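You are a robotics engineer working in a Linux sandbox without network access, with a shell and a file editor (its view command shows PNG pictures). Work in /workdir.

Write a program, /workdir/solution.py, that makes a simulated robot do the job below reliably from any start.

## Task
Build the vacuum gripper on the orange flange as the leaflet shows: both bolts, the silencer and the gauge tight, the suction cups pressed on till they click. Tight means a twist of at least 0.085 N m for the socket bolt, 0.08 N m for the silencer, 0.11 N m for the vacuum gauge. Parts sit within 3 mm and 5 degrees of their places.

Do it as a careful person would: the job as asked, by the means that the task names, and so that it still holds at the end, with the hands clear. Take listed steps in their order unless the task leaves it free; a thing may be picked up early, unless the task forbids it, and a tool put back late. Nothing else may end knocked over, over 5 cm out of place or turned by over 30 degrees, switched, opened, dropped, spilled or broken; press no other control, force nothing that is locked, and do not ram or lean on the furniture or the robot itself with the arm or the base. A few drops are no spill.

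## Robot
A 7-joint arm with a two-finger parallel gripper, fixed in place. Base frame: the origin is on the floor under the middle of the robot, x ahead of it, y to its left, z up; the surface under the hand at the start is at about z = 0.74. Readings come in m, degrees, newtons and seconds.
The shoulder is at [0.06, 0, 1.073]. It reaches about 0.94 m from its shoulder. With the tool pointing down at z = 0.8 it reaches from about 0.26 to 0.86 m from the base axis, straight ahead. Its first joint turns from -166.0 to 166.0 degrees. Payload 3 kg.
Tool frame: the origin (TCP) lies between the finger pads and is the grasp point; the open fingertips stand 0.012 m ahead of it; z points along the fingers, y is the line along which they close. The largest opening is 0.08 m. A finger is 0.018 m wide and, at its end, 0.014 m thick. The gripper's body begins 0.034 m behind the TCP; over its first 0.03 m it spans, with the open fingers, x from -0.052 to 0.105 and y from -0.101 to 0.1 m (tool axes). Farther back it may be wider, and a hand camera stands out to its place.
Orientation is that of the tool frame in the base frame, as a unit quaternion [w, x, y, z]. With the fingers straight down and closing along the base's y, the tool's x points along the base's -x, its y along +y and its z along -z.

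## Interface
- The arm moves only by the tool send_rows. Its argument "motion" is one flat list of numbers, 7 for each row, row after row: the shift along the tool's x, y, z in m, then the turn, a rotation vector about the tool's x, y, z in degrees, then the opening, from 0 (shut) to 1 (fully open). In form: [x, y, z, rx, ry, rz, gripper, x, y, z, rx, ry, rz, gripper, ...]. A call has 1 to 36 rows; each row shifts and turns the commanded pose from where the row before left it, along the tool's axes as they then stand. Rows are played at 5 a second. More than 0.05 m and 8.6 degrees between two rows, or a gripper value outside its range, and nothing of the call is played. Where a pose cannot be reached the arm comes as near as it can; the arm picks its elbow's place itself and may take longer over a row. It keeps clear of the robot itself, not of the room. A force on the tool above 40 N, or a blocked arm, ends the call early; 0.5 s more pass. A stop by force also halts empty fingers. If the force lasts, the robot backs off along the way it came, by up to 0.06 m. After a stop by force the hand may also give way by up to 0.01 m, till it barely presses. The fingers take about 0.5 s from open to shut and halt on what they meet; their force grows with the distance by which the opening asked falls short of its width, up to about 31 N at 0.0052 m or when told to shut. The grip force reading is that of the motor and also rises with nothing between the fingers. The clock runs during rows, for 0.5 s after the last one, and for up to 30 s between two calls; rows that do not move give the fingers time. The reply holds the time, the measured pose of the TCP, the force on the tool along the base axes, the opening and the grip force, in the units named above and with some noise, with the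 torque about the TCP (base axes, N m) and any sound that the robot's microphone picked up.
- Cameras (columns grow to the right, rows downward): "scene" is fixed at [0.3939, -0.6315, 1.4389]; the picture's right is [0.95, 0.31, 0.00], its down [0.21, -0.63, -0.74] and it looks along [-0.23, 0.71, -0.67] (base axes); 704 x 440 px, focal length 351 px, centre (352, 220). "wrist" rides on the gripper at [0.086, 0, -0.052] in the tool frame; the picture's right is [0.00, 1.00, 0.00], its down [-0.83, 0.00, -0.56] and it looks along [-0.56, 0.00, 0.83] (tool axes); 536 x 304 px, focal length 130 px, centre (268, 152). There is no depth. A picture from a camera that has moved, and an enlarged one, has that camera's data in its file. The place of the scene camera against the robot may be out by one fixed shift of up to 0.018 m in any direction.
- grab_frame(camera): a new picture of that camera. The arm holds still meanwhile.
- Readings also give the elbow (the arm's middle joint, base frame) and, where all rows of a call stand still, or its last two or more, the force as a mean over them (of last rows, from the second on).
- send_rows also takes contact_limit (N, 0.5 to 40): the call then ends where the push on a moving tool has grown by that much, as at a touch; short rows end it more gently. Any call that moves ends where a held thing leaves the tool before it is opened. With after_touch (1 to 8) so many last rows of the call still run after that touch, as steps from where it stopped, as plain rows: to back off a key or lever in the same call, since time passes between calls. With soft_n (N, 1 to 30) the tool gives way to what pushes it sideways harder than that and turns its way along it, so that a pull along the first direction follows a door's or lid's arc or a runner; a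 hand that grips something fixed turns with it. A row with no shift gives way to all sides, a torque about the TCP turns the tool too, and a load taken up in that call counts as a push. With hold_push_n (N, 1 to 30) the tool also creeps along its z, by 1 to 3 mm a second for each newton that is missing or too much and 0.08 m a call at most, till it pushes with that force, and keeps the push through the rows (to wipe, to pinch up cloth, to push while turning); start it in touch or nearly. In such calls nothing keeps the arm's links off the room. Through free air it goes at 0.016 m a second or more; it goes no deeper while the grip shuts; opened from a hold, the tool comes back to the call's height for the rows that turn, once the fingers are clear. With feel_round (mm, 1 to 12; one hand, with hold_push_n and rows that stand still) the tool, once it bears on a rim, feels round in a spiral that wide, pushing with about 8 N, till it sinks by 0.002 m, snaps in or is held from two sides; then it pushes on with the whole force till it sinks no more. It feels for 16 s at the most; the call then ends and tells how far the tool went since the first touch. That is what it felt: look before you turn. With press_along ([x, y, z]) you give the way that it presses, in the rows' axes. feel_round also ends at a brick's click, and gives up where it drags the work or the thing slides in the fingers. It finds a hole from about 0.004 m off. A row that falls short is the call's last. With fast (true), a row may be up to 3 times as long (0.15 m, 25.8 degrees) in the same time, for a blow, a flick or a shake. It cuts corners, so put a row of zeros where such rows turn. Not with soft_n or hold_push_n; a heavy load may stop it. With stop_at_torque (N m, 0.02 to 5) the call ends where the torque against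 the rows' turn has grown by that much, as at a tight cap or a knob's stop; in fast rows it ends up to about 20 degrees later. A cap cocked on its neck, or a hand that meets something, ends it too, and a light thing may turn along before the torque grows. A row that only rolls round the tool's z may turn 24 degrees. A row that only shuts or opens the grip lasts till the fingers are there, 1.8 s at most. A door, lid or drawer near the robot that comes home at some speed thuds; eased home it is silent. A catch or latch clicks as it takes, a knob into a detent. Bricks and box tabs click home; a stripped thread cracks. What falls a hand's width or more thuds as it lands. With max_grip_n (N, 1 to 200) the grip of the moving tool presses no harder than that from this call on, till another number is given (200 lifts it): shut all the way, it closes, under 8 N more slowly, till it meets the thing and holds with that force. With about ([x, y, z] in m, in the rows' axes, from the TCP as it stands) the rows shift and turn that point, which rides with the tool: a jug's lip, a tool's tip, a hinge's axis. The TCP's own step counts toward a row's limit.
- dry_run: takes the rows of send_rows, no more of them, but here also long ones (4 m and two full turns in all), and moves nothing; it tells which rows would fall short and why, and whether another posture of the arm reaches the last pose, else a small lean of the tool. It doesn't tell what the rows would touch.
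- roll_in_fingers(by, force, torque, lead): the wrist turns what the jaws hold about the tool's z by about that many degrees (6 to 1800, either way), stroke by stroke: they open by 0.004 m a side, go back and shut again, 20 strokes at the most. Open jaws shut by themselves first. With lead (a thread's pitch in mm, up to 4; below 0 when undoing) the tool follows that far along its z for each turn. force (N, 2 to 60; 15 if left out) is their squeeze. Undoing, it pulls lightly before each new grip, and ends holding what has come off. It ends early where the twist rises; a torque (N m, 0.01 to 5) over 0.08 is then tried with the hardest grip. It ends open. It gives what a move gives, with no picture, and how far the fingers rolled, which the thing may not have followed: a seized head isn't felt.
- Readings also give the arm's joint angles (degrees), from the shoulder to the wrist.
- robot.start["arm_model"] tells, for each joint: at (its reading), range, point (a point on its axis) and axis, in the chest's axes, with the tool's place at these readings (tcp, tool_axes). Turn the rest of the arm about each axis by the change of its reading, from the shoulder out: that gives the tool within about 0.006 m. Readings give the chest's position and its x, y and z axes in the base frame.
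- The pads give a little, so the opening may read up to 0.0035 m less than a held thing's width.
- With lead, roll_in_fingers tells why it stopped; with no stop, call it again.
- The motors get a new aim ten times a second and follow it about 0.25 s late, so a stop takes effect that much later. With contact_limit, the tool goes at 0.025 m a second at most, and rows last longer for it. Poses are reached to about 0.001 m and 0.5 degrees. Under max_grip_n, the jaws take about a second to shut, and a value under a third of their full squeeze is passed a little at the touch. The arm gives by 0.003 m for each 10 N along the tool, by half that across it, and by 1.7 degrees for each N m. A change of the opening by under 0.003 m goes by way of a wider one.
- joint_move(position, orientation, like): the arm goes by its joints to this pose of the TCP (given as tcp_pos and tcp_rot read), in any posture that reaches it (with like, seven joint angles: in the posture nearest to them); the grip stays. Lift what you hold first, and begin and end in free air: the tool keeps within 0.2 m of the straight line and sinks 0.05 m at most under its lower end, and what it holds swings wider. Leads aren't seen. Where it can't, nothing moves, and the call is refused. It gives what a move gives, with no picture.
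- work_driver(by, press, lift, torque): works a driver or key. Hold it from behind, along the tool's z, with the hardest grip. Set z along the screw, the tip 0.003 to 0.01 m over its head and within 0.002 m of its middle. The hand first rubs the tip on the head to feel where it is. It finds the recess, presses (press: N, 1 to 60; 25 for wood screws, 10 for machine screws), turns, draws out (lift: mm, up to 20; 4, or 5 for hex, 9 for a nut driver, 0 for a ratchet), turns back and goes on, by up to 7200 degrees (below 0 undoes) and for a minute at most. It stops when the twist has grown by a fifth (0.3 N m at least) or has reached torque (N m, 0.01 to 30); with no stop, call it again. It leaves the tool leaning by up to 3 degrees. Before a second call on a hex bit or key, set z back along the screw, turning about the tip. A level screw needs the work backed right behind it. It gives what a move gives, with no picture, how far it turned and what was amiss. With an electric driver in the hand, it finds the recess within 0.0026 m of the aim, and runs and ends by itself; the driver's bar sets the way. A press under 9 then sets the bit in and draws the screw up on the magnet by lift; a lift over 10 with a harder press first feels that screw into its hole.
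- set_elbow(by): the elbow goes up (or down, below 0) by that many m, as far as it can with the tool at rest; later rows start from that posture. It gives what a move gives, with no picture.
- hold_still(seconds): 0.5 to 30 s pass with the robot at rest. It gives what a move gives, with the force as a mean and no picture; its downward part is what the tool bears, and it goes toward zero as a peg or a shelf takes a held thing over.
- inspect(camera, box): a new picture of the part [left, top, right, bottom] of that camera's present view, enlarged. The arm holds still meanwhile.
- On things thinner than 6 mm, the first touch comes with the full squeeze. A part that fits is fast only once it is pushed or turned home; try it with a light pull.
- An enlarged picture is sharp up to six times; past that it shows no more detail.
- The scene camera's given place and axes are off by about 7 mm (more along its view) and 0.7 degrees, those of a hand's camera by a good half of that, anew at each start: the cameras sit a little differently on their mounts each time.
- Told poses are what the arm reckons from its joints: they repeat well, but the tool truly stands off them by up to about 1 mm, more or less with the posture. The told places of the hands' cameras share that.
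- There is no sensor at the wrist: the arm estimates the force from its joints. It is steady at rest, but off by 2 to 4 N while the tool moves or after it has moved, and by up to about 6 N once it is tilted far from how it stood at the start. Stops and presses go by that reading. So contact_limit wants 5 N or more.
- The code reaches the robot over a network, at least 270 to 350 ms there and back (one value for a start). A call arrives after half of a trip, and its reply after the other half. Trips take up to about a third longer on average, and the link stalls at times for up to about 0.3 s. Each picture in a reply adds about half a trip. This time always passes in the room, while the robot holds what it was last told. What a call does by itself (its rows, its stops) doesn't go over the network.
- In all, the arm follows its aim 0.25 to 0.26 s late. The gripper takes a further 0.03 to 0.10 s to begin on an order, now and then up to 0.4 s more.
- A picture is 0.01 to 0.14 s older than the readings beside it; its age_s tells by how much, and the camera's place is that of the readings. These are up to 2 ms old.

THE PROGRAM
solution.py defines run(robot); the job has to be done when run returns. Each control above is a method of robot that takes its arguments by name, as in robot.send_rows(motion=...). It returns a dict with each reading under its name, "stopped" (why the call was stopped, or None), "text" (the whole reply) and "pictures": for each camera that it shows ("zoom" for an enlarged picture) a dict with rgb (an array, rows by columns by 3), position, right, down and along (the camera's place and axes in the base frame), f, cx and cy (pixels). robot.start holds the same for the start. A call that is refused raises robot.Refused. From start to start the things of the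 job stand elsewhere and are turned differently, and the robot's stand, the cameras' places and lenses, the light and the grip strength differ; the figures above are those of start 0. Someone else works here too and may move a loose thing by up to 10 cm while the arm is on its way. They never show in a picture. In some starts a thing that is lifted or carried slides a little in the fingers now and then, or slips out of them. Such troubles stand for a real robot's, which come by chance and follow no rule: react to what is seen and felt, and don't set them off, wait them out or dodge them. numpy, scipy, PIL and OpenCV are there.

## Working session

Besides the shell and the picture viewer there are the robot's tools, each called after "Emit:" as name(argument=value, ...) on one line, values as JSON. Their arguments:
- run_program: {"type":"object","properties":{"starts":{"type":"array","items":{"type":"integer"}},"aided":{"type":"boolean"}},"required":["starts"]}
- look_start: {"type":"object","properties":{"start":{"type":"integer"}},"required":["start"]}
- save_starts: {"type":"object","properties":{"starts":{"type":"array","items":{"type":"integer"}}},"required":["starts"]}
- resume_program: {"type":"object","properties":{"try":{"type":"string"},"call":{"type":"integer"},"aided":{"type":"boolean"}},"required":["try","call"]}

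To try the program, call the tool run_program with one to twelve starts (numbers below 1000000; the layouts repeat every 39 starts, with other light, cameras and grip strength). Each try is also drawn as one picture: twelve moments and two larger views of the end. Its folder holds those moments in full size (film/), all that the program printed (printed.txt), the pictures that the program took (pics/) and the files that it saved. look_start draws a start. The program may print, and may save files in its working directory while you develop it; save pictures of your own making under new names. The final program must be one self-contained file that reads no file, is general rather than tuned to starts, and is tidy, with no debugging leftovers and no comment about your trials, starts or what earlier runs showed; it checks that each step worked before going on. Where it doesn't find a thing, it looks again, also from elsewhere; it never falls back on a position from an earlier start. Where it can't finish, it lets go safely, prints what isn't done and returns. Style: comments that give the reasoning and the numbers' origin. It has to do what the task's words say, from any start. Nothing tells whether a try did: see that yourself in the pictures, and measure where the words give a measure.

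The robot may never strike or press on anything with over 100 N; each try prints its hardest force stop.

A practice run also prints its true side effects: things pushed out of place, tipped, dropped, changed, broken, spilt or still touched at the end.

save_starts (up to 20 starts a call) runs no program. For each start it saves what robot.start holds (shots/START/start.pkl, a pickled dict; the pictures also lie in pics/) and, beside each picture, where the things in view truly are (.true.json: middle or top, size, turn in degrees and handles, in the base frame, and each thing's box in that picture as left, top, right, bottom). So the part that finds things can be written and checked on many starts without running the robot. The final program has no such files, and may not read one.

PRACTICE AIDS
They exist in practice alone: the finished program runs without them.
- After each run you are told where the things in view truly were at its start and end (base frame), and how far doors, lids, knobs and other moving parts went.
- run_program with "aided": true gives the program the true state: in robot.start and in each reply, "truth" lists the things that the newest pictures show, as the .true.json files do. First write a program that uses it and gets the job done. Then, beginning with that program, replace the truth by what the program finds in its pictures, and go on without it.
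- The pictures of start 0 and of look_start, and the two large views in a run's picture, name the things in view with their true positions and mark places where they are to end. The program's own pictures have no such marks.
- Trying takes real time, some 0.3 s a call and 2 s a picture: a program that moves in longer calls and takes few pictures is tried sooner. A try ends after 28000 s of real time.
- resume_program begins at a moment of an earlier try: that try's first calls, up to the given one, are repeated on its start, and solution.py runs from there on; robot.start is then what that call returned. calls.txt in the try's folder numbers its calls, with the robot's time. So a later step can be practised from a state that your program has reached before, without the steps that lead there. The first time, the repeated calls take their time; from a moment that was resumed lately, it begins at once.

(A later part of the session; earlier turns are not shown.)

```bash
cd /workdir; cat dev/mc.py; head -30 /tmp/mc0.txt
```

```text
exec(open('/workdir/dev/sim.py').read().split("if __name__")[0])
import random,os
seed=int(sys.argv[1]); random.seed(seed)
runs=[os.path.basename(d) for d in sorted(glob.glob('/workdir/runs/04[01]_*')+glob.glob('/workdir/runs/05[01]_*')) if os.path.exists(d+'/state15.pkl')]
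cases=[(disc_kind,2),(plate_kind,3),(bolt_kind,4),(bolt_kind,5),(cartridge_kind,9),(silencer_kind,10),(gauge_kind,11),(cup_kind,12),(cup_kind,14),(cup_kind,15)]
def case(n):
    random.seed(n)
    run=random.choice(runs); kind,step=random.choice(cases); c=load(run,step); c.trails={}
    if c.held or not c.loose(kind): return None
    t=random.choice(c.loose(kind)); pts=c.obstacles(t); tree=cKDTree(pts[pts[:,2]<BENCH+(60 if kind is plate_kind else 45)][:,:2])
    for _ in range(50):
        a=random.uniform(0,360); r=random.uniform(40,100); rest=random.choice(kind.rests)
        xy=t.middle[:2]+r*np.array([np.cos(np.radians(a)),np.sin(np.radians(a))])
        pose=shift(*xy,BENCH)@turn(z=random.uniform(0,360))@rest
        sk=place(pose,kind.skin); g=np.linalg.norm(c.search.ground[...,:2]-xy,axis=-1)
        if tree.query(sk[:,:2])[0].min()>10 and c.search.area.flat[g.argmin()]: break
    else: return None
    t.pose=pose
    return run,kind,step,c,t,rest,xy,tree.query(sk[:,:2])[0].min()
if __name__=='__main__':
  for n in (range(seed,seed+100000) if len(sys.argv)<3 else map(int,sys.argv[2:])):
    r=case(n)
    if not r: continue
    run,kind,step,c,t,rest,xy,gp=r; d0=c.distance(t)
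    trail=fake(c); t0=time.time(); S=list(c.steps())
    try:
        for name,f,given in S[step:{4:6,12:16,14:16}.get(step,step+1)]: f(*given)
    except Trouble as e: trail.append(f'FAIL {e}')
    except Exception as e: trail.append(f'FAIL CRASH {e!r}')
    print(n,run,step,kind.name,f'{tilt_of(rest):.0f}',xy.round(),f'out {d0:.0f} gap {gp:.0f}:',' '.join(trail),f'{time.time()-t0:.0f}s',flush=True)
0 050_start1136 11 vacuum gauge 180 [ 86. 804.] out 805 gap 15: gaug^180/10 >180 gaug^180/56 >90 gaug^90/56 12s
1 040_start118 15 suction cup 67 [787. 212.] out 757 gap 48: cup^67/50 3s
2 040_start113 3 gripper plate 0 [372. 590.] out 668 gap 117: cup/20 >0 cup/-20 >0 bolt >0 bolt >0 plat 31s
3 041_start126 15 suction cup 0 [705. 381.] out 749 gap 13: cup 1s
4 041_start126 9 ejector cartridge 0 [649. 568.] out 818 gap 13: FAIL the hand cannot get at the ejector cartridge 45s
5 051_start147 9 ejector cartridge 90 [578. 497.] out 718 gap 16: SLIDE key 25/0 cart^90 >90 cart^90/50 111s
6 051_start144 3 gripper plate 0 [302. 722.] out 761 gap 106: plat 16s
7 041_start131 4 socket bolt 86 [530. 231.] out 524 gap 71: bolt bolt^86/20 >86 bolt^86/50 >0 bolt 5s
8 041_start125 10 silencer 90 [271. 395.] out 448 gap 30: sile^90R >90 sile^90/56 8s
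9 050_start138 15 suction cup 0 [ 552. -209.] out 535 gap 41: cup 1s
10 051_start144 2 adapter disc 0 [219. 602.] out 623 gap 59: disc 1s
11 050_start137 14 suction cup 180 [407. 336.] out 483 gap 35: cup cup^180/56 >92 cup^79/40 >0 cup 10s
12 050_start139 9 ejector cartridge 180 [610. 654.] out 855 gap 29: cart^180/20 >180 cart^180/56 >100 cart^90/50 15s
13 041_start127 9 ejector cartridge 0 [295. 382.] out 449 gap 84: cart 1s
14 040_start116 15 suction cup 0 [316. 125.] out 285 gap 76: cup/10 5s
15 041_start124 2 adapter disc 0 [245. 645.] out 671 gap 67: disc 1s
16 050_start1058 12 suction cup 0 [-275.  560.] out 653 gap 269: cup/10 cup cup cup 6s
17 050_start142 11 vacuum gauge 90 [471. 631.] out 753 gap 46: gaug^90R >90 gaug^90/56 7s
18 040_start121 3 gripper plate 0 [259. 797.] out 822 gap 155: cup >0 cup >0 sile >0 cart >0 plat/10 23s
19 051_start151 2 adapter disc 0 [276. 456.] out 505 gap 66: disc 0s
20 051_start151 4 socket bolt 180 [571. 509.] out 722 gap 14: bolt bolt^180/50 >100 bolt^86/50 >0 bolt 14s
21 040_start120 11 vacuum gauge 180 [ 258. -462.] out 502 gap 34: gaug^180/56 >90 gaug^90/56 29s
22 040_start118 5 socket bolt 86 [576. 158.] out 540 gap 91: bolt^86 >86 bolt^86/50 >0 bolt 4s
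23 041_start129 3 gripper plate 0 [158. 545.] out 553 gap 87: plat 3s
24 051_start153 11 vacuum gauge 180 [446. 594.] out 708 gap 11: gaug^180/56 >90 gaug^90/56 17s
25 050_start1136 2 adapter disc 0 [ 23. 523.] out 524 gap 60: disc 1s
26 041_start123 5 socket bolt 180 [829. -37.] out 770 gap 44: bolt^180 >180 bolt^180/56 >100 bolt^86/50 >0 bolt 9s
27 051_start149 12 suction cup 0 [580. -73.] out 525 gap 45: cup cup cup cup^180/56 >92 cup^79/56 7s
28 040_start117 4 socket bolt 180 [514. 620.] out 769 gap 17: bolt bolt^180 >180 bolt^180/56 >100 bolt^86/50 >0 bolt 9s
29 051_start143 3 gripper plate 0 [300. 559.] out 608 gap 78: plat 3s
```

```bash
cd /workdir; pkill -f dev/mc.py; ./build.sh; python3 -m py_compile solution.py && echo ok; awk 'length>120' solution.py | wc -l; wc solution.py; grep -n -i -E "debug|pickle|open\(|truth|trial|start [0-9]|earlier run|TODO|imwrite|\.save" solution.py; cat src/80_hand.py
```

```text
ok
0
  2273  15112 119185 solution.py
# ---------------------------------------------------------------- picking up and putting down

class Grasp:
    """Where the fingers take a kind.

    level: the height on its axis where they touch it, and width: how wide it is there.
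    depth, aside: where that point lies on the pads, which reach 12 mm ahead of the TCP and 9 to each side.
    play: how much wider the fingers open. rough: only good for moving it to a better place.
    at: where the fingers take it, if off its axis.
    """

    def __init__(self, level, width, depth, aside=0.0, play=10.0, rough=False, at=(0, 0)):
        self.level, self.width, self.depth, self.aside, self.opening = level, width, depth, aside, width + play
        self.rough, self.at = rough, at

    def at_the_tips(self, depth, aside):
        """The same grasp nearer the pads' edge, which keeps a leaning finger off the bench."""
        return Grasp(self.level, self.width, depth, aside, self.opening - self.width, self.rough, self.at)

    def tool(self, pose, yaw, lean):
        """The tool's pose for this grasp of a thing at `pose`."""
        return hand_pose(place(pose, (*self.at, self.level)), yaw, lean) @ shift(self.aside, 0, -self.depth)


# Levels and widths are read off the shapes above.
GRASPS = {
    disc_kind: Grasp(9, 57, 6, play=13),
    plate_kind: Grasp(20, 20, 6),  # by the boss, with the tips above the dowels; the plate itself is too wide
    bolt_kind: Grasp(29, 10, 8, aside=3.5),  # by the head, off the pads' middle so that they pass the boss
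    key_kind: Grasp(HANDLE_LEVEL, 18, 0, play=28),
    cartridge_kind: Grasp(30, 12, 6),
    silencer_kind: Grasp(21, 26, 6),
    gauge_kind: Grasp(21, 29, 7),
    cup_kind: Grasp(25, 30, -2),
}
# Small parts that stand on their heads are taken by what is then uppermost.
FOOT_GRASPS = {bolt_kind: Grasp(5, 6, 6), cartridge_kind: Grasp(6, 12, 6), silencer_kind: Grasp(6, 26, 6),
               gauge_kind: Grasp(5, 11, 5), cup_kind: Grasp(5, 15, 5)}
# A fallen key is taken by the ends of its handle, which lets it be stood up. Failing that it is
# moved by its shaft or by one arm of its handle; these grasps come with the hand's yaw against the shaft.
KEY_BY_ENDS = Grasp(HANDLE_LEVEL, 56, 0, play=14)
KEY_ROUGHLY = [(Grasp(level, 5 + abs(swing) / 2, 6, rough=True), swing + back)
               for level in (62, 48, 30) for swing in (0, 25, -25, 50, -50) for back in (0, 180)]
KEY_ROUGHLY += [(Grasp(HANDLE_LEVEL, 18, 5, rough=True, at=(x, 0)), yaw) for x in (17, -17) for yaw in (90, -90)]
# Near the bench the hand can lean from -44 degrees, where its camera would touch, to 56, where its back would.
LEANS, STEEP, LEAN_LIMIT = (0, 10, -10, 20, -20, 30, -30, 40, -40), (56, 50, 45), 44


def lean_limit(kind):
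    """How far the hand may lean when it stands a thing up; the key is so tall that the bench is less in the way."""
    return 54 if kind is key_kind else LEAN_LIMIT


def can_stand(kind, grip):
    """Whether the hand can lean far enough to stand up a part that it holds so."""
    return tilt_of(grip) > 180 - lean_limit(kind)


def upright_lean(grip):
    """How the hand leans when the part that it holds so stands upright."""
    return np.degrees(np.arctan2(grip[0, 2], -grip[2, 2]))


def is_standing_key(thing):
    return thing.kind is key_kind and tilt_of(thing.pose) < 20


def gripping(thing, grasp, yaw, lean):
    """A thing's pose once the fingers have shut on it, and the tool's."""
    pose = thing.pose
    if is_standing_key(thing):
        # A key that leans in its hole is set upright across the pads; along them the hand leans with it.
        foot = shift(*pose[:3, 3]) @ turn(z=yaw)
        slant = np.degrees(np.arcsin(foot[:3, 0] @ pose[:3, 2]))
        pose, lean = foot @ turn(y=slant) @ turn(z=azimuth(pose[:, 0]) - yaw), lean - slant
    return pose, grasp.tool(pose, yaw, lean)


def holding(grip, pose, yaw):
    """The tool's pose with a part so held at `pose`, turned about its axis to bring the hand to `yaw`."""
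    if yaw is not None:
        pose = pose @ turn(z=yaw - yaw_of(pose @ invert(grip)))
    return pose @ invert(grip)


class Handler(Cell):
    """Takes things, watches them in the fingers and puts them down."""

    def near(self, thing):
        """The bodies that may hide a thing, or show beside it, in a close-up."""
        return [other.body for other in self.others(thing)
                if other.kind is not leaflet_kind and np.linalg.norm(other.middle - thing.middle) < 200]

    def strain(self, tool):
        """A small cost that keeps the wrist mid-range, and a leaning hand in the arm's plane."""
        sideways = np.sin(np.radians(yaw_of(tool) - self.arm.bearing(tool)))
        return abs(self.arm.wrist_turn(tool) + 45) / 200 + abs(sideways * tool[2, 0]) * 2

    # -- taking

    def ways_in(self, thing):
        """Groups of (grasp, yaw, lean), the most useful first.

        A thing that is not upright is taken as nearly along its own axis as the bench allows.
        """
        kind, pose, tilt = thing.kind, thing.pose, tilt_of(thing.pose)
        fallen_key = kind is key_kind and not is_standing_key(thing)
        grasp = KEY_BY_ENDS if fallen_key else (FOOT_GRASPS if tilt > 160 else GRASPS)[kind]
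        heading, all_round = azimuth(pose[:, 2]), azimuth(self.arm.shoulder - pose[:3, 3]) + np.arange(0, 360, 10)

        def group(grasps, yaws, lean):
            plans = [(grasp, yaw, lean) for grasp, yaw in zip(grasps, yaws)]
            tips = ((7, 3), (9, 5.5), (10, 6.5)) if lies(pose) else ((7, 3), (9, 5.5)) if lean else ()
            return plans + [(grasp.at_the_tips(depth, aside * np.sign(lean)), yaw, lean)
                            for grasp, yaw, _ in plans for depth, aside in tips]

        if not lies(pose) and not fallen_key:
            yaws = azimuth(pose[:, 0]) + np.array([0, 180]) if kind is key_kind else all_round
            for lean in STEEP + LEANS if tilt > 160 else LEANS + STEEP[::-1]:
                yield group(itertools.repeat(grasp), yaws, lean)
            if not kind.spin:
                # The arm reaches farthest leaning out by 45 to 48 degrees, with the part at the pads' very end.
                yield [(grasp.at_the_tips(10, aside), self.arm.bearing(pose), lean)
                       for aside in (6.5, 0, -6) for lean in (45, 48)]
            return
        for lean in (*STEEP, 40, -40, 30, -30, 20, -20):
            if tilt - abs(lean) < lean_limit(kind) and not (fallen_key and abs(pose[2, 0]) > 0.2):
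                yield group([grasp], [heading + 180 * (lean > 0)], lean)
        if fallen_key:
            for lean in LEANS[:7]:
                yield group([grasp for grasp, _ in KEY_ROUGHLY], [heading + yaw for _, yaw in KEY_ROUGHLY], lean)
            return
        for lean in LEANS:
            yield group([grasp] * 2, [heading, heading + 180], lean)
        # Last of all it is taken any way round, only to be moved.
        skin = thing.skin - thing.middle
        widths = [2 * np.abs(skin @ hand_pose((0, 0, 0), yaw)[:3, 1]).max() for yaw in all_round]
        for lean in LEANS:
            yield group([Grasp(kind.middle[2], width, 5, play=7, rough=True) for width in widths], all_round, lean)

    def ways_to_slide(self, thing):
        """Groups of grasps for sliding: the key by its handle, the board by an inner peg, the plate by a stem."""
        if thing.kind is key_kind:
            ways = [(Grasp(HANDLE_LEVEL, width, 0, play=24, rough=True), azimuth(thing.pose[:, 0]) + yaw)
                    for width, yaw in ((18, 0), (18, 180), (56, 90), (56, -90))]
        elif thing.kind is board_kind:
            ways = [(Grasp(14, 6, 8, rough=True, at=(x, 0)), yaw) for x in (23, -23) for yaw in range(0, 360, 10)]
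        else:
            stem = min(STEM_PLACES, key=lambda stem: np.linalg.norm(place(thing.pose, (*stem, 0)) - self.arm.shoulder))
            ways = [(Grasp(31, 10, 4, rough=True, at=stem), yaw) for yaw in range(0, 360, 10)]
        return [[(grasp, yaw, lean) for grasp, yaw in ways] for lean in LEANS]

    def plan_grasp(self, thing, things=None, most_lean=90, suits=lambda grip: True, ways=None):
        """(grasp, yaw, lean) with room for the hand, a view of the thing and a grip that `suits`, or None."""
        things = [other for other in (self.others() if things is None else things) if other is not thing
                  and (other.kind is leaflet_kind or np.linalg.norm(other.middle - thing.middle) < 400)]
        points = np.concatenate([thing.skin] + [other.skin for other in things])
        screens = [other.body for other in things if other.kind is not leaflet_kind]
        # Things are placed to about 1 mm, so that is the least gap allowed, and a wider one is sought first.
        for least in (2.5, 1.0):
            for plans in ways or self.ways_in(thing):
                rated = []
                for grasp, yaw, lean in plans:
                    pose, tool = gripping(thing, grasp, yaw, lean)
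                    if abs(lean) > most_lean or not suits(invert(tool) @ pose):
                        continue
                    room = self.room(tool, grasp.opening, points)
                    # Nothing but the gripped place may meet the shutting fingers; the key gives way to them.
                    if room > least and (thing.kind is key_kind or self.room(tool, grasp.width + 2, thing.skin) > 0.5):
                        cost = self.strain(tool) + grasp.depth / 4 - min(room, 4.5) + grasp.width / 10
                        rated.append((cost, len(rated), tool, (grasp, yaw, lean)))
                for _, _, tool, plan in sorted(rated):
                    hover = backed(tool, 60)
                    eye = (hover @ self.camera.mount)[:3, 3]
                    if (all(self.room(raised(hover, by), plan[0].opening, points) > 3 for by in (20, 45))
                            and self.reachable(tool, points) and self.reachable(raised(hover, 30), points)
                            and in_sight(thing.skin[::5], eye, screens).mean() > 0.6):
                        return plan
        return None

    def fit_resting(self, thing, pose, views):
        """A resting thing may differ from its guess by a shift, and by turns about the bench's axes."""
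        level = invert(pose) @ shift(*place(pose, thing.kind.middle))
        turns = thing.kind.spin or thing.kind is disc_kind or lies(pose)
        slant = 3 * (lies(pose) or thing.kind is key_kind)
        spread = 2, 2, 1, slant, slant, 3 * bool(turns)
        return Fit(thing.kind.shape, pose, views, spread, self.near(thing), about=level)

    def first_look(self, thing):
        """Find the thing in a close-up; it may turn out to rest otherwise than it seemed from afar."""
        kind, near = thing.kind, self.near(thing)
        view = self.look_at(thing.body)
        poses = [thing.pose, search(kind.shape, thing.pose, [view], 5, near)]
        if kind.spin:
            slant = 3 * (kind is key_kind)  # it leans in its hole
            poses.append(hunt(kind.shape, thing.pose, [view], (1.5, 1.5, 0, slant, slant, 8), others=near))
        if kind is disc_kind:
            # Its four holes differ only in size, so each of four ways round is tried.
            pose = best_of(DISC, spun(poses[1], 45, 1.5), [view])
            poses = [pose @ turn(z=angle) for angle in (0, 90, 180, 270)]
        foot = shift(*thing.middle[:2], thing.skin[:, 2].min()) @ turn(z=azimuth(thing.pose[:, 2]) - 90)
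        for rest in filter(lies, kind.rests) if lies(thing.pose) else ():
            guesses = [pose @ rest for spot in spun(foot, 16, 4) for pose in shifted(spot, 4, 0.8)]
            poses.append(best_of(kind.shape, guesses, [view], near))
        fit = max((self.fit_resting(thing, pose, [view]) for pose in poses), key=lambda fit: fit.support)
        if kind.marks is not None:
            # The marked end shows some three times as much pattern as the other.
            other = fit.pose @ shift(z=kind.shape.length) @ turn(x=180)
            odds = 1.6 if tilt_of(fit.pose) < 20 else 1.0
            if pattern(kind.marks, other, view, near) > odds * pattern(kind.marks, fit.pose, view, near):
                fit = self.fit_resting(thing, other, [view])
        if fit.support < 0.45:
            raise Trouble(f"the {kind.name} is not where it was seen")
        thing.pose = fit.pose
        return view

    def close_on(self, thing, plan):
        """Grip a thing as planned; nothing is gripped if a close look calls for another plan."""
        arm, kind, guess = self.arm, thing.kind, thing.pose
        grasp, yaw, lean = plan
        standing_key = is_standing_key(thing)
        axis = 0 if standing_key else 2

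        def gripped():
            # Where the thing's heading matters, the hand follows what the close-ups make of it.
            swing = azimuth(thing.pose[:, axis]) - azimuth(guess[:, axis]) if standing_key or lies(guess) else 0
            return gripping(thing, grasp, yaw + swing, lean)

        def look_again():
            views.append(self.look_at(thing.body))
            fit = self.fit_resting(thing, thing.pose, views)
            if fit.last_support < 0.25:
                raise Trouble(f"the {kind.name} is no longer where it was seen")
            thing.pose = fit.pose

        arm.opening = grasp.opening
        self.travel(backed(gripped()[1], 60))
        self.check_bench()
        views = [self.first_look(thing)]
        # Each degree that the hand leans with the key moves the wrist by 4 mm, which may take it out of reach.
        if thing.pose[:3, 2] @ guess[:3, 2] < np.cos(np.radians(2 if standing_key else 8)):
            return
        # A second look on the way down gives the height as well.
        arm.go(backed(gripped()[1], 22), speed=80)
        look_again()
        _, tool = gripped()
        arm.home_in(tool, -tool[:3, 2], within=0.6)
        look_again()
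        grip = invert(views[-1].tool) @ gripped()[0]
        grip[1, 3] -= place(grip, (*grasp.at, grasp.level))[1]  # the fingers centre it
        arm.jaws(0, 200)
        self.held, self.grip, self.first_grip, self.grasp, self.lean = thing, grip, grip, grasp, lean
        thing.perched = False

    def pick(self, thing, plan):
        """Grip a thing, lift it and see that it has come along."""
        self.close_on(thing, plan)
        if self.held:
            self.withdraw(35)
            self.check_grip()

    def in_the_way(self, movers, step, beyond=0.0):
        """What the movers would come within 5 mm of, once they are `beyond` the first mm of a step."""
        parts = span(beyond / np.linalg.norm(step), 1, 0.1)
        swept = cKDTree(np.concatenate([thing.skin + part * step for thing in movers for part in parts]))
        return [other for other in self.others(*movers)
                if swept.query(other.skin, distance_upper_bound=5)[0].min() < 5]

    def plan_slide(self, thing, foot, step):
        """A grasp by which a thing can be slid by `step`, together with the `foot` that it stands on; or None."""
        farther = max(thing, Thing(thing.kind, shift(*step) @ thing.pose), key=self.distance)
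        plan = self.plan_grasp(farther, self.others(thing, foot), ways=self.ways_to_slide(thing))
        points = self.obstacles(thing, foot)
        if plan:
            grasp, yaw, lean = plan
            tool = grasp.tool(thing.pose, yaw, lean)
            if all(self.room(shift(*part * step) @ tool, grasp.opening, points) > 2 for part in span(0, 1, 0.25)):
                return plan
        return None

    def slide(self, thing, plan, step):
        """Slide a thing over the bench, and see where it has come to."""
        self.close_on(thing, plan)
        if self.held:
            try:
                self.arm.go(shift(*step) @ self.arm.aim, speed=20)
            finally:
                self.let_go()
            self.withdraw(50)
            self.survey()

    def withdraw(self, by):
        """Leave straight up if there is room, else the way the fingers point."""
        arm, points = self.arm, self.obstacles()
        ways = [[raised(arm.aim, part) for part in span(4, by, 10)],
                [backed(raised(arm.aim, 4), part) for part in span(0, by, 10)]]
        rooms = [min(self.room(tool, arm.width, points) for tool in way) for way in ways]
        way = ways[0] if self.held and rooms[0] > min(2.0, rooms[1] - 0.5) else ways[1]
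        arm.go(way[0], way[-1], speed=50)

    def check_grip(self):
        """Find the held thing in the fingers again; it may have slid or be gone."""
        arm, kind = self.arm, self.held.kind
        # The thinnest grasp is 5 mm wide, and the pads give by up to 3.5.
        if arm.width < 3 or (abs(arm.width - self.grasp.width) > 5 and not self.grasp.rough):
            raise Trouble(f"the {kind.name} is not in the fingers as it should be")
        if self.grasp.rough:
            return
        view = self.look_at((kind.shape, arm.pose @ self.grip))
        view.screens += [other.body for other in self.others() if other.kind in (plate_kind, key_kind) or other.mounted
                         if np.linalg.norm(other.middle - arm.pose[:3, 3]) < 170]
        spin = 3 * bool(kind.spin or kind is disc_kind)
        about = invert(self.first_grip)
        # One picture tells little along its line of sight, so the fit keeps to where the thing was taken.
        fit = Fit(kind.shape, view.tool @ self.first_grip, [view], (0.3, 1, 0.7, 1, 2, spin), about=about)
        # Where the outline fits less well than usual, it is sought farther off, and then farther still.
        for wide, enough in ((1, 0.82), (3, 0.6)):
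            if fit.support < enough:
                # Between flat pads a thing can shift in their plane, swing about the closing line and roll.
                spread = 2 * wide, 0.3, 3 * wide, 0.5, 6 * wide, 2 * spin
                slid = hunt(kind.shape, view.tool @ self.grip, [view], spread, invert(self.grip))
                other = Fit(kind.shape, slid, [view], (1, 0.5, 1, 1, 2, spin), about=invert(slid) @ view.tool)
                if other.support > fit.support + 0.1:
                    fit, self.first_grip = other, invert(view.tool) @ other.pose
        if fit.support < 0.35:
            raise Trouble(f"the {kind.name} does not show in the fingers as it should")
        self.grip = invert(view.tool) @ fit.pose

    # -- putting down

    def plan_placing(self, thing, grip, pose, yaws):
        """[yaw] at which the hand has the most room to bring a thing down to `pose` and open, or []."""
        points, opening = self.obstacles(thing), GRASPS[thing.kind].opening - 2
        points = points[np.linalg.norm(points - pose[:3, 3], axis=1) < 350]
        rated = []
        for yaw in yaws:
            tool = holding(grip, pose, yaw)
            room = min(self.room(raised(tool, by), opening, points) for by in (0, 12, 30))
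            if room > 1.0:
                rated.append((self.strain(tool) - min(room, 6), len(rated), tool, yaw))
        for _, _, tool, yaw in sorted(rated):
            if self.can_set_down(tool, points, 100):
                return [yaw]
        return []

    def bring(self, base, seat, entry, yaw):
        """Bring the held part to 3 mm over the place where it meets `base`, `entry` above its `seat` there.

        Part and base are measured by the same camera in the same posture, so the errors of both cancel.
        Returns the tool's pose with the part at its seat.
        """
        arm, lean = self.arm, upright_lean(self.grip)

        def tool(height):
            return raised(holding(self.grip, base.pose @ seat, yaw), height)

        def watch():
            # The room for the hand was reckoned for the lean that it had at first.
            self.check_grip()
            if abs(upright_lean(self.grip) - lean) > 10:
                raise Trouble(f"the {self.held.kind.name} has swung in the fingers")

        self.travel(tool(entry + 55))
        views = []
        for height in (55, 14):
            if views:
                arm.go(tool(entry + height), speed=60)
            watch()
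            views.append(self.look_at(base.body))
            views[-1].screens.append((self.held.kind.shape, views[-1].tool @ self.grip))
            pose = base.pose if base.mounted else search(base.kind.shape, base.pose, views, 5)
            spread = 1, 1, 0.5 * len(views), 0, 0, 0.3 if base.mounted else 2
            fit = Fit(base.kind.shape, pose, views, spread, self.near(base))
            if fit.support > 0.35:
                base.pose = fit.pose
            elif not base.mounted:
                raise Trouble(f"the {base.kind.name} does not show where it should")
        # A last look tells whether the part still sits in the fingers as it did when the hand was aimed.
        for _ in range(4):
            aimed = self.grip
            arm.home_in(tool(entry + 3), UP, aimed[:3, 3])
            watch()
            far, angle = gap(aimed, self.grip)
            if far < 0.8 and angle < 1.5:
                break
            arm.go(tool(entry + 10), speed=30)
        self.grip = aimed
        return tool(0)

    def let_go(self, opening=None):
        """Open the fingers, and return the thing that they held."""
        arm, thing = self.arm, self.held
        thing.pose = arm.pose @ self.grip
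        # The arm gives 0.3 mm a newton; unless that is eased off, the hand lurches on as it opens.
        pressing = min(arm.pose[2, 3] - arm.aim[2, 3], 0.3 * (arm.force[2] - 4))
        if pressing > 0.5:
            arm.play([raised(arm.aim, pressing)])
        arm.jaws(opening or self.grasp.opening - 2)
        self.held = None
        return thing

    def free_spots(self, radius):
        """Places on the bare bench for a thing of this radius, the roomiest in easy reach first."""
        inside = ndimage.binary_erosion(self.search.area, iterations=10 + int(radius / 3))
        spots = self.search.ground[::6, ::6][inside[::6, ::6]]
        # The plate's place over the flange counts as taken from the start.
        taken = np.r_[self.obstacles(), place(self.flange.pose, plate_kind.skin)][:, :2]
        room = cKDTree(taken).query(spots[:, :2])[0] - radius
        out = np.linalg.norm((spots - self.arm.shoulder)[:, :2], axis=1)
        away = np.linalg.norm(spots - self.arm.pose[:3, 3], axis=1)
        merit = np.minimum(room, 110) - np.abs(out - 540) / 4 - away / 20
        # From 350 to 770 mm out the hand can point down, and lean a good way to either side.
        usable = (room > 8) & (out > 350) & (out < 770)
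        return spots[usable][np.argsort(-merit[usable])]

    def can_right(self, kind, pose):
        """Whether a part let go at this slant can be taken so as to stand it up, even if it rolls a little."""
        def stands(grip):
            return can_stand(kind, grip) and self.room(shift(z=BENCH) @ invert(grip), 30, np.zeros((0, 3))) > 1

        rest = min(filter(lies, kind.rests), key=lambda rest: abs(tilt_of(rest) - tilt_of(pose)))
        spot = shift(*place(pose, kind.middle)[:2], BENCH) @ turn(z=azimuth(pose[:, 2]) - 90)
        rolled = spot @ shift(y=8), spot @ shift(x=10) @ turn(z=12), spot @ shift(x=-10) @ turn(z=-12)
        return all(self.plan_grasp(Thing(kind, spot @ rest), suits=stands) for spot in rolled)

    def plan_parking(self, opening):
        """The tool's pose for setting the held thing down, as near to upright as the hand can lean."""
        kind, points = self.held.kind, self.obstacles()
        skin, upright = place(self.grip, kind.skin), upright_lean(self.grip)
        spots = self.free_spots(max(np.linalg.norm(kind.skin[:, :2], axis=1).max(), kind.middle[2]))[:400:4]
        # A part let go at up to 105 degrees is well past tipping over, and comes to lie on its side.
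        tilts = [0, *map(tilt_of, filter(lies, kind.rests)), *(92, 100, 105) * (kind in FOOT_GRASPS)]
        leans = [upright - np.sign(upright) * tilt for tilt in tilts if not self.grasp.rough] + [self.lean]
        # A place where a lying part can be righted with the next grasp is sought first.
        for choosy, lean in itertools.product((True, False), leans):
            for spot in spots if -LEAN_LIMIT < lean < STEEP[0] + 1 else ():
                for swing in (0, 180, 30, -30, 150, -150, 60, -60, 90, -90, 120, -120):
                    tool = hand_pose((0, 0, 0), azimuth(self.arm.shoulder - spot) + swing, lean)
                    foot, lying = place(tool, skin), lies(tool @ self.grip)
                    tool = shift(*(spot - [*foot[:, :2].mean(0), foot[:, 2].min() - 1.5 * lying])) @ tool
                    if (all(self.room(raised(tool, by), opening, points) > 1 for by in (0, 25))
                            and self.can_set_down(tool, points, 70)
                            and not (choosy and lying and not self.can_right(kind, tool @ self.grip))):
                        return tool
        raise Trouble(f"there is no place to put the {kind.name} down")

    def put_down(self):
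        """Set the held thing on a free place."""
        arm, rough = self.arm, self.grasp.rough
        opening = max(self.grasp.opening, GRASPS[self.held.kind].opening)
        tool = self.plan_parking(opening)
        self.travel(raised(tool, 40))
        self.check_bench()
        arm.go(raised(tool, 8), speed=50)
        arm.lower(raised(tool, -1), 10, speed=8)
        thing = self.let_go(opening)
        self.withdraw(50)
        # Only a part that was set down upright is sure to be where it was let go.
        if rough or tilt_of(thing.pose) > 5:
            self.survey()
```

Emit:
run_program(starts=[178,179,180,181,182,183,184,185,186,187,188,189])

```text
start 178: the program ran to its end; ended at 1160 s after 535 calls; force stops 0; side effects: none; picture: runs/058_start178/film.png
truly, at the start (base frame, m): adapter disc middle [0.37, 0.617, 0.747], turned 41.0 degrees; gripper plate middle [0.327, 0.809, 0.764], turned -6.0 degrees; ejector cartridge middle [0.584, 0.622, 0.758], turned -89.0 degrees; socket bolt middle [0.414, 0.535, 0.756], turned -80.0 degrees; socket bolt middle [0.485, 0.316, 0.756], turned -14.0 degrees; silencer middle [0.364, 0.497, 0.753], turned 119.0 degrees; vacuum gauge middle [0.43, 0.442, 0.753], turned -1.0 degrees; suction cup middle [0.498, 0.588, 0.761], turned 50.0 degrees; suction cup middle [0.622, 0.249, 0.753], turned 162.0 degrees; suction cup middle [0.536, 0.684, 0.753], turned 61.0 degrees; suction cup middle [0.479, 0.413, 0.753], turned 136.0 degrees
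truly, at the end (base frame, m): gripper plate middle [0.509, 0.531, 0.827], turned -45.0 degrees; socket bolt middle [0.522, 0.517, 0.801], turned 170.0 degrees; socket bolt middle [0.496, 0.544, 0.801], turned -176.0 degrees; silencer middle [0.509, 0.531, 0.837], turned 135.0 degrees; vacuum gauge middle [0.541, 0.499, 0.85], turned 48.0 degrees; suction cup middle [0.44, 0.561, 0.857], turned 17.0 degrees; suction cup middle [0.539, 0.461, 0.857], turned -170.0 degrees; suction cup middle [0.479, 0.6, 0.857], turned -112.0 degrees; suction cup middle [0.578, 0.501, 0.857], turned 92.0 degrees; gauge stand middle [0.474, 0.672, 0.745], turned -45.0 degrees; hex key middle [0.685, 0.477, 0.793], turned -45.0 degrees; drilled block middle [0.651, 0.51, 0.751], turned -45.0 degrees; peg board middle [0.612, 0.35, 0.747], turned -45.0 degrees; leaflet middle [0.754, 0.685, 0.873], turned -50.0 degrees
The gripper is built.

start 179: the program ran to its end; ended at 1148 s after 495 calls; force stops 0; side effects: none; picture: runs/058_start179/film.png
truly, at the start (base frame, m): adapter disc middle [0.329, 0.422, 0.747], turned 28.0 degrees; gripper plate middle [0.344, 0.614, 0.764], turned -121.0 degrees; ejector cartridge middle [0.463, 0.55, 0.758], turned -67.0 degrees; socket bolt middle [0.462, 0.342, 0.756], turned -6.0 degrees; socket bolt middle [0.571, 0.246, 0.756], turned 159.0 degrees; silencer middle [0.636, 0.153, 0.753], turned -82.0 degrees; vacuum gauge middle [0.481, 0.306, 0.753], turned -132.0 degrees; suction cup middle [0.824, 0.196, 0.753], turned 18.0 degrees; suction cup middle [0.607, 0.519, 0.753], turned -108.0 degrees; suction cup middle [0.665, 0.456, 0.753], turned -55.0 degrees; suction cup middle [0.528, 0.273, 0.753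], turned 79.0 degrees; gauge stand middle [0.474, 0.601, 0.745], turned -45.0 degrees; peg board middle [0.612, 0.279, 0.747], turned -45.0 degrees; hex key middle [0.696, 0.291, 0.793], turned -63.0 degrees; drilled block middle [0.673, 0.336, 0.751], turned -63.0 degrees
truly, at the end (base frame, m): gripper plate middle [0.509, 0.46, 0.827], turned -45.0 degrees; socket bolt middle [0.523, 0.446, 0.801], turned -19.0 degrees; socket bolt middle [0.496, 0.473, 0.801], turned 32.0 degrees; silencer middle [0.509, 0.46, 0.837], turned -57.0 degrees; vacuum gauge middle [0.541, 0.428, 0.85], turned -88.0 degrees; suction cup middle [0.44, 0.49, 0.857], turned 48.0 degrees; suction cup middle [0.479, 0.529, 0.857], turned 155.0 degrees; suction cup middle [0.578, 0.43, 0.857], turned -83.0 degrees; suction cup middle [0.539, 0.391, 0.857], turned 93.0 degrees; gauge stand middle [0.474, 0.601, 0.745], turned -45.0 degrees; peg board middle [0.612, 0.279, 0.747], turned -45.0 degrees; drilled block middle [0.672, 0.335, 0.751], turned -63.0 degrees; leaflet middle [0.668, 0.746, 0.873], turned -42.0 degrees
The gripper is built.

start 180: the program ran to its end; ended at 1122 s after 519 calls; force stops 0; side effects: none; picture: runs/058_start180/film.png
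truly, at the start (base frame, m): adapter disc middle [0.388, 0.314, 0.747], turned -176.0 degrees; gripper plate middle [0.396, 0.477, 0.764], turned -43.0 degrees; ejector cartridge middle [0.653, 0.313, 0.758], turned -173.0 degrees; socket bolt middle [0.415, 0.621, 0.756], turned 88.0 degrees; silencer middle [0.298, 0.423, 0.753], turned -138.0 degrees; vacuum gauge middle [0.57, 0.526, 0.753], turned 130.0 degrees; suction cup middle [0.563, 0.123, 0.753], turned -8.0 degrees; suction cup middle [0.477, 0.251, 0.753], turned -34.0 degrees; suction cup middle [0.498, 0.342, 0.761], turned -50.0 degrees; suction cup middle [0.513, 0.203, 0.753], turned -40.0 degrees
truly, at the end (base frame, m): gripper plate middle [0.509, 0.389, 0.827], turned -45.0 degrees; socket bolt middle [0.496, 0.402, 0.801], turned -78.0 degrees; socket bolt middle [0.522, 0.376, 0.801], turned 83.0 degrees; silencer middle [0.509, 0.389, 0.837], turned -154.0 degrees; vacuum gauge middle [0.541, 0.357, 0.85], turned 154.0 degrees; suction cup middle [0.44, 0.419, 0.857], turned 22.0 degrees; suction cup middle [0.578, 0.359, 0.857], turned -75.0 degrees; suction cup middle [0.48, 0.459, 0.857], turned 91.0 degrees; suction cup middle [0.538, 0.32, 0.857], turned -34.0 degrees; gauge stand middle [0.474, 0.53, 0.745], turned -45.0 degrees; leaflet middle [0.69, 0.636, 0.873], turned -38.0 degrees; peg board middle [0.612, 0.209, 0.747], turned -45.0 degrees; hex key middle [0.763, 0.283, 0.793], turned -43.0 degrees; drilled block middle [0.728, 0.315, 0.751], turned -43.0 degrees
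The gripper is built.

start 181: the program ran to its end; ended at 1243 s after 564 calls; force stops 0; side effects: none; picture: runs/058_start181/film.png
truly, at the start (base frame, m): adapter disc middle [0.066, 0.626, 0.747], turned -172.0 degrees; gripper plate middle [0.11, 0.469, 0.764], turned 179.0 degrees; ejector cartridge middle [0.369, 0.662, 0.758], turned 145.0 degrees; socket bolt middle [0.252, 0.57, 0.756], turned -54.0 degrees; socket bolt middle [0.556, 0.628, 0.756], turned -93.0 degrees; silencer middle [0.645, 0.57, 0.753], turned 53.0 degrees; vacuum gauge middle [0.415, 0.645, 0.753], turned 136.0 degrees; suction cup middle [0.311, 0.652, 0.753], turned 125.0 degrees; suction cup middle [0.454, 0.388, 0.753], turned -129.0 degrees; suction cup middle [0.292, 0.381, 0.753], turned 136.0 degrees; suction cup middle [0.71, 0.387, 0.753], turned -108.0 degrees; peg board middle [0.535, 0.48, 0.747], turned 0.0 degrees; hex key middle [0.576, 0.559, 0.793], turned 7.0 degrees; drilled block middle [0.526, 0.553, 0.751], turned 7.0 degrees
truly, at the end (base frame, m): gripper plate middle [0.335, 0.535, 0.827], turned 0.0 degrees; socket bolt middle [0.316, 0.535, 0.801], turned 136.0 degrees; socket bolt middle [0.354, 0.535, 0.801], turned -93.0 degrees; silencer middle [0.335, 0.535, 0.837], turned -113.0 degrees; vacuum gauge middle [0.38, 0.535, 0.85], turned -170.0 degrees; suction cup middle [0.405, 0.563, 0.857], turned -38.0 degrees; suction cup middle [0.405, 0.507, 0.857], turned -114.0 degrees; suction cup middle [0.265, 0.563, 0.857], turned 153.0 degrees; suction cup middle [0.265, 0.507, 0.857], turned -64.0 degrees; gauge stand middle [0.21, 0.61, 0.745], turned 0.0 degrees; hex key middle [0.576, 0.561, 0.793], turned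 7.0 degrees; drilled block middle [0.526, 0.553, 0.751], turned 7.0 degrees; leaflet middle [0.279, 0.834, 0.873], turned -5.0 degrees; peg board middle [0.535, 0.48, 0.747], turned 0.0 degrees
the silencer: the silencer has been moved
The gripper is built.

start 182: the program ran to its end; ended at 1237 s after 540 calls; force stops 0; side effects: none; picture: runs/058_start182/film.png
truly, at the start (base frame, m): adapter disc middle [0.43, 0.408, 0.747], turned -153.0 degrees; gripper plate middle [0.364, 0.602, 0.764], turned -118.0 degrees; ejector cartridge middle [0.719, 0.343, 0.758], turned -98.0 degrees; silencer middle [0.663, 0.528, 0.753], turned -172.0 degrees; vacuum gauge middle [0.473, 0.485, 0.753], turned -157.0 degrees; suction cup middle [0.772, 0.262, 0.753], turned -124.0 degrees; suction cup middle [0.673, 0.149, 0.753], turned 169.0 degrees; suction cup middle [0.5, 0.353, 0.753], turned 45.0 degrees; suction cup middle [0.561, 0.286, 0.753], turned 128.0 degrees; gauge stand middle [0.509, 0.636, 0.745], turned -45.0 degrees; hex key middle [0.685, 0.375, 0.793], turned -54.0 degrees
truly, at the end (base frame, m): gripper plate middle [0.545, 0.495, 0.827], turned -45.0 degrees; socket bolt middle [0.558, 0.482, 0.801], turned 167.0 degrees; socket bolt middle [0.531, 0.508, 0.801], turned -29.0 degrees; silencer middle [0.545, 0.495, 0.837], turned 46.0 degrees; vacuum gauge middle [0.576, 0.463, 0.85], turned 58.0 degrees; suction cup middle [0.515, 0.565, 0.857], turned -90.0 degrees; suction cup middle [0.476, 0.525, 0.857], turned -149.0 degrees; suction cup middle [0.614, 0.465, 0.857], turned 6.0 degrees; suction cup middle [0.574, 0.426, 0.857], turned 134.0 degrees; gauge stand middle [0.509, 0.636, 0.745], turned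 -45.0 degrees; hex key middle [0.686, 0.376, 0.793], turned -54.0 degrees; drilled block middle [0.655, 0.416, 0.751], turned -54.0 degrees; peg board middle [0.647, 0.315, 0.747], turned -45.0 degrees; leaflet middle [0.758, 0.723, 0.873], turned -27.0 degrees
the gripper plate: the gripper plate is not where it was seen
The gripper is built.

start 183: the program ran to its end; ended at 1335 s after 573 calls; force stops 0; side effects: none; picture: runs/058_start183/film.png
truly, at the start (base frame, m): adapter disc middle [0.261, 0.599, 0.747], turned 27.0 degrees; gripper plate middle [0.3, 0.766, 0.764], turned 85.0 degrees; ejector cartridge middle [0.364, 0.455, 0.758], turned -71.0 degrees; silencer middle [0.378, 0.534, 0.753], turned 10.0 degrees; vacuum gauge middle [0.415, 0.595, 0.753], turned -64.0 degrees; suction cup middle [0.43, 0.491, 0.753], turned -49.0 degrees; suction cup middle [0.586, 0.592, 0.753], turned -156.0 degrees; suction cup middle [0.472, 0.398, 0.753], turned 10.0 degrees; suction cup middle [0.593, 0.275, 0.753], turned 156.0 degrees; gauge stand middle [0.474, 0.672, 0.745], turned -45.0 degrees
truly, at the end (base frame, m): gripper plate middle [0.509, 0.53, 0.827], turned -45.0 degrees; silencer middle [0.509, 0.53, 0.837], turned -54.0 degrees; vacuum gauge middle [0.541, 0.498, 0.85], turned -93.0 degrees; suction cup middle [0.48, 0.6, 0.857], turned 178.0 degrees; suction cup middle [0.578, 0.5, 0.857], turned 15.0 degrees; suction cup middle [0.539, 0.461, 0.857], turned 15.0 degrees; suction cup middle [0.44, 0.56, 0.857], turned -172.0 degrees; leaflet middle [0.766, 0.686, 0.873], turned -39.0 degrees; gauge stand middle [0.474, 0.672, 0.745], turned -45.0 degrees; hex key middle [0.767, 0.416, 0.793],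 turned -25.0 degrees; drilled block middle [0.722, 0.44, 0.751], turned -27.0 degrees; peg board middle [0.612, 0.35, 0.747], turned -45.0 degrees
The gripper is built.

start 184: the program ran to its end; ended at 1436 s after 696 calls; force stops 0; side effects: none; picture: runs/058_start184/film.png
truly, at the start (base frame, m): adapter disc middle [0.611, 0.561, 0.747], turned 169.0 degrees; gripper plate middle [0.361, 0.699, 0.764], turned -133.0 degrees; ejector cartridge middle [0.493, 0.582, 0.758], turned -1.0 degrees; socket bolt middle [0.489, 0.719, 0.756], turned 33.0 degrees; silencer middle [0.378, 0.493, 0.753], turned 127.0 degrees; vacuum gauge middle [0.688, 0.509, 0.753], turned 96.0 degrees; suction cup middle [0.551, 0.43, 0.761], turned -87.0 degrees; suction cup middle [0.514, 0.372, 0.753], turned -8.0 degrees; suction cup middle [0.434, 0.393, 0.753], turned -50.0 degrees; suction cup middle [0.824, 0.277, 0.753], turned 20.0 degrees
truly, at the end (base frame, m): gripper plate middle [0.545, 0.495, 0.827], turned -45.0 degrees; socket bolt middle [0.531, 0.508, 0.801], turned 73.0 degrees; socket bolt middle [0.558, 0.482, 0.801], turned 125.0 degrees; silencer middle [0.545, 0.495, 0.837], turned 140.0 degrees; vacuum gauge middle [0.577, 0.463, 0.85], turned -9.0 degrees; suction cup middle [0.515, 0.564, 0.857], turned -114.0 degrees; suction cup middle [0.614, 0.465, 0.857], turned -47.0 degrees; suction cup middle [0.476, 0.525, 0.857], turned 129.0 degrees; suction cup middle [0.574, 0.426, 0.857], turned 154.0 degrees; gauge stand middle [0.509, 0.636, 0.745], turned -45.0 degrees; leaflet middle [0.654, 0.749, 0.873], turned -45.0 degrees; peg board middle [0.647, 0.315, 0.747], turned -45.0 degrees; drilled block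 middle [0.728, 0.355, 0.751], turned -35.0 degrees; hex key middle [0.769, 0.324, 0.793], turned -35.0 degrees
the gripper plate: the arm did not get where it was sent (stopped in row 8: the held thing left the tool; the commanded pose is now the measured one)
suction cup 2: the arm did not get where it was sent (stopped in row 9: the held thing left the tool; the commanded pose is now the measured one)
suction cup 4: the arm did not get where it was sent (stopped in row 15: the held thing left the tool; the commanded pose is now the measured one)
The gripper is built.

start 185: the program ran to its end; ended at 1368 s after 669 calls; force stops 0; side effects: none; picture: runs/058_start185/film.png
truly, at the start (base frame, m): adapter disc middle [0.488, 0.333, 0.747], turned -130.0 degrees; gripper plate middle [0.378, 0.485, 0.764], turned 78.0 degrees; silencer middle [0.714, 0.314, 0.753], turned -14.0 degrees; vacuum gauge middle [0.708, 0.416, 0.753], turned 56.0 degrees; suction cup middle [0.517, 0.538, 0.753], turned 134.0 degrees; suction cup middle [0.635, 0.453, 0.753], turned -123.0 degrees; suction cup middle [0.765, 0.217, 0.753], turned -163.0 degrees; suction cup middle [0.564, 0.195, 0.753], turned 70.0 degrees; gauge stand middle [0.58, 0.495, 0.745], turned -45.0 degrees
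truly, at the end (base frame, m): gripper plate middle [0.615, 0.353, 0.827], turned -45.0 degrees; silencer middle [0.615, 0.353, 0.837], turned 65.0 degrees; vacuum gauge middle [0.647, 0.322, 0.85], turned -26.0 degrees; suction cup middle [0.585, 0.423, 0.857], turned 129.0 degrees; suction cup middle [0.684, 0.324, 0.857], turned -139.0 degrees; suction cup middle [0.546, 0.383, 0.857], turned -174.0 degrees; suction cup middle [0.645, 0.284, 0.857], turned 78.0 degrees; leaflet middle [0.88, 0.506, 0.873], turned -45.0 degrees; gauge stand middle [0.58, 0.495, 0.745], turned -45.0 degrees; hex key middle [0.869, 0.24, 0.793], turned -38.0 degrees; drilled block middle [0.827, 0.269, 0.751], turned -38.0 degrees; peg board middle [0.718, 0.173, 0.747], turned -45.0 degrees
The gripper is built.

start 186: the program ran to its end; ended at 1194 s after 517 calls; force stops 0; side effects: none; picture: runs/058_start186/film.png
truly, at the start (base frame, m): adapter disc middle [0.343, 0.508, 0.747], turned -86.0 degrees; gripper plate middle [0.238, 0.652, 0.764], turned -33.0 degrees; ejector cartridge middle [0.551, 0.59, 0.758], turned -117.0 degrees; silencer middle [0.587, 0.201, 0.753], turned -12.0 degrees; vacuum gauge middle [0.393, 0.458, 0.753], turned -138.0 degrees; suction cup middle [0.678, 0.344, 0.753], turned 131.0 degrees; suction cup middle [0.644, 0.5, 0.753], turned 5.0 degrees; suction cup middle [0.476, 0.505, 0.761], turned -147.0 degrees; suction cup middle [0.723, 0.496, 0.753], turned -124.0 degrees; hex key middle [0.643, 0.398, 0.793], turned -34.0 degrees; peg board middle [0.541, 0.35, 0.747], turned -45.0 degrees; drilled block middle [0.601, 0.425, 0.751], turned -34.0 degrees
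truly, at the end (base frame, m): gripper plate middle [0.439, 0.53, 0.827], turned -45.0 degrees; socket bolt middle [0.425, 0.544, 0.801], turned 21.0 degrees; silencer middle [0.439, 0.53, 0.837], turned 27.0 degrees; vacuum gauge middle [0.471, 0.499, 0.85], turned -73.0 degrees; suction cup middle [0.369, 0.56, 0.857], turned -153.0 degrees; suction cup middle [0.508, 0.501, 0.857], turned -16.0 degrees; suction cup middle [0.469, 0.461, 0.857], turned 147.0 degrees; suction cup middle [0.409, 0.6, 0.857], turned 79.0 degrees; gauge stand middle [0.403, 0.672, 0.745], turned -45.0 degrees; leaflet middle [0.606, 0.779, 0.873], turned -56.0 degrees; drilled block middle [0.601, 0.425, 0.751], turned -34.0 degrees; hex key middle [0.646, 0.395, 0.793], turned -34.0 degrees; peg board middle [0.541, 0.35, 0.747], turned -45.0 degrees
The gripper is built.

start 187: the program ran to its end; ended at 1329 s after 597 calls; force stops 0; side effects: none; picture: runs/058_start187/film.png
truly, at the start (base frame, m): adapter disc middle [0.587, 0.091, 0.747], turned -9.0 degrees; gripper plate middle [0.785, 0.192, 0.764], turned 15.0 degrees; ejector cartridge middle [0.855, -0.034, 0.758], turned -117.0 degrees; silencer middle [0.58, -0.304, 0.753], turned 150.0 degrees; vacuum gauge middle [0.62, 0.166, 0.753], turned 169.0 degrees; suction cup middle [0.551, -0.103, 0.753], turned 35.0 degrees; suction cup middle [0.576, -0.237, 0.753], turned 157.0 degrees; suction cup middle [0.744, 0.092, 0.753], turned -81.0 degrees; suction cup middle [0.887, -0.23, 0.753], turned -53.0 degrees
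truly, at the end (base frame, m): gripper plate middle [0.735, -0.035, 0.827], turned -90.0 degrees; socket bolt middle [0.735, -0.016, 0.801], turned -48.0 degrees; silencer middle [0.735, -0.035, 0.837], turned 179.0 degrees; vacuum gauge middle [0.735, -0.08, 0.85], turned -173.0 degrees; suction cup middle [0.707, -0.105, 0.857], turned 42.0 degrees; suction cup middle [0.707, 0.035, 0.857], turned -96.0 degrees; suction cup middle [0.763, -0.105, 0.857], turned -178.0 degrees; suction cup middle [0.763, 0.035, 0.857], turned 121.0 degrees; gauge stand middle [0.81, 0.09, 0.745], turned -90.0 degrees; hex key middle [0.763, -0.259, 0.793], turned -96.0 degrees; drilled block middle [0.768, -0.21, 0.751], turned -96.0 degrees; peg board middle [0.68, -0.235, 0.747], turned -90.0 degrees; leaflet middle [1.046, -0.104, 0.873], turned -89.0 degrees
the gripper plate: the arm did not get where it was sent (stopped in row 20: the held thing left the tool; the commanded pose is now the measured one)
suction cup 3: the suction cup is no longer where it was seen
The gripper is built.

start 188: the program ran to its end; ended at 1388 s after 640 calls; force stops 0; side effects: none; picture: runs/058_start188/film.png
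truly, at the start (base frame, m): adapter disc middle [0.547, 0.086, 0.747], turned -157.0 degrees; gripper plate middle [0.681, 0.192, 0.764], turned -59.0 degrees; ejector cartridge middle [0.738, -0.2, 0.758], turned 142.0 degrees; socket bolt middle [0.797, -0.057, 0.756], turned 99.0 degrees; silencer middle [0.813, -0.188, 0.753], turned -78.0 degrees; vacuum gauge middle [0.578, -0.143, 0.753], turned -144.0 degrees; suction cup middle [0.53, -0.059, 0.753], turned 44.0 degrees; suction cup middle [0.698, -0.136, 0.761], turned -53.0 degrees; suction cup middle [0.549, -0.224, 0.753], turned -89.0 degrees; suction cup middle [0.649, 0.018, 0.753], turned -160.0 degrees; gauge stand middle [0.76, 0.04, 0.745], turned -90.0 degrees; peg board middle [0.63, -0.285, 0.747], turned -90.0 degrees; hex key middle [0.744, -0.345, 0.793], turned -79.0 degrees
truly, at the end (base frame, m): gripper plate middle [0.685, -0.085, 0.827], turned -90.0 degrees; socket bolt middle [0.685, -0.066, 0.801], turned 59.0 degrees; socket bolt middle [0.685, -0.104, 0.801], turned -22.0 degrees; silencer middle [0.685, -0.085, 0.837], turned -69.0 degrees; vacuum gauge middle [0.685, -0.13, 0.85], turned -94.0 degrees; suction cup middle [0.657, -0.155, 0.857], turned 41.0 degrees; suction cup middle [0.713, -0.015, 0.857], turned -157.0 degrees; suction cup middle [0.713, -0.155, 0.857], turned -111.0 degrees; suction cup middle [0.657, -0.015, 0.857], turned 152.0 degrees; gauge stand middle [0.76, 0.04, 0.745], turned -90.0 degrees; peg board middle [0.63, -0.285, 0.747], turned -90.0 degrees; leaflet middle [0.972, -0.127, 0.873], turned -88.0 degrees; drilled block middle [0.734, -0.297, 0.751], turned -79.0 degrees; hex key middle [0.743, -0.348, 0.793], turned -80.0 degrees
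putting in bolt 2: the socket bolt has been moved
The gripper is built.

start 189: the program ran to its end; ended at 1705 s after 812 calls; force stops 0; side effects: none; picture: runs/058_start189/film.png
truly, at the start (base frame, m): adapter disc middle [0.846, 0.024, 0.747], turned 111.0 degrees; gripper plate middle [0.657, 0.145, 0.764], turned -69.0 degrees; ejector cartridge middle [0.519, -0.083, 0.758], turned 154.0 degrees; socket bolt middle [0.74, -0.434, 0.756], turned -149.0 degrees; silencer middle [0.808, -0.14, 0.753], turned 166.0 degrees; vacuum gauge middle [0.855, -0.074, 0.753], turned -143.0 degrees; suction cup middle [0.525, -0.32, 0.753], turned 137.0 degrees; suction cup middle [0.759, -0.019, 0.753], turned -87.0 degrees; suction cup middle [0.635, -0.184, 0.761], turned -10.0 degrees; suction cup middle [0.793, -0.08, 0.753], turned 24.0 degrees
truly, at the end (base frame, m): gripper plate middle [0.685, -0.085, 0.827], turned -90.0 degrees; silencer middle [0.685, -0.085, 0.837], turned 172.0 degrees; vacuum gauge middle [0.684, -0.13, 0.85], turned 136.0 degrees; suction cup middle [0.657, -0.015, 0.857], turned 136.0 degrees; suction cup middle [0.656, -0.155, 0.857], turned -107.0 degrees; suction cup middle [0.713, -0.015, 0.857], turned -37.0 degrees; suction cup middle [0.712, -0.155, 0.857], turned -145.0 degrees; leaflet middle [1.009, -0.104, 0.873], turned -88.0 degrees; gauge stand middle [0.76, 0.04, 0.745], turned -90.0 degrees; hex key middle [0.713, -0.351, 0.793], turned -83.0 degrees; drilled block middle [0.708, -0.303, 0.751], turned -83.0 degrees; peg board middle [0.627, -0.257, 0.747], turned -87.0 degrees
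putting in bolt 2: the hand cannot get at the socket bolt
the vacuum gauge: the vacuum gauge has been moved
The gripper is built.
```

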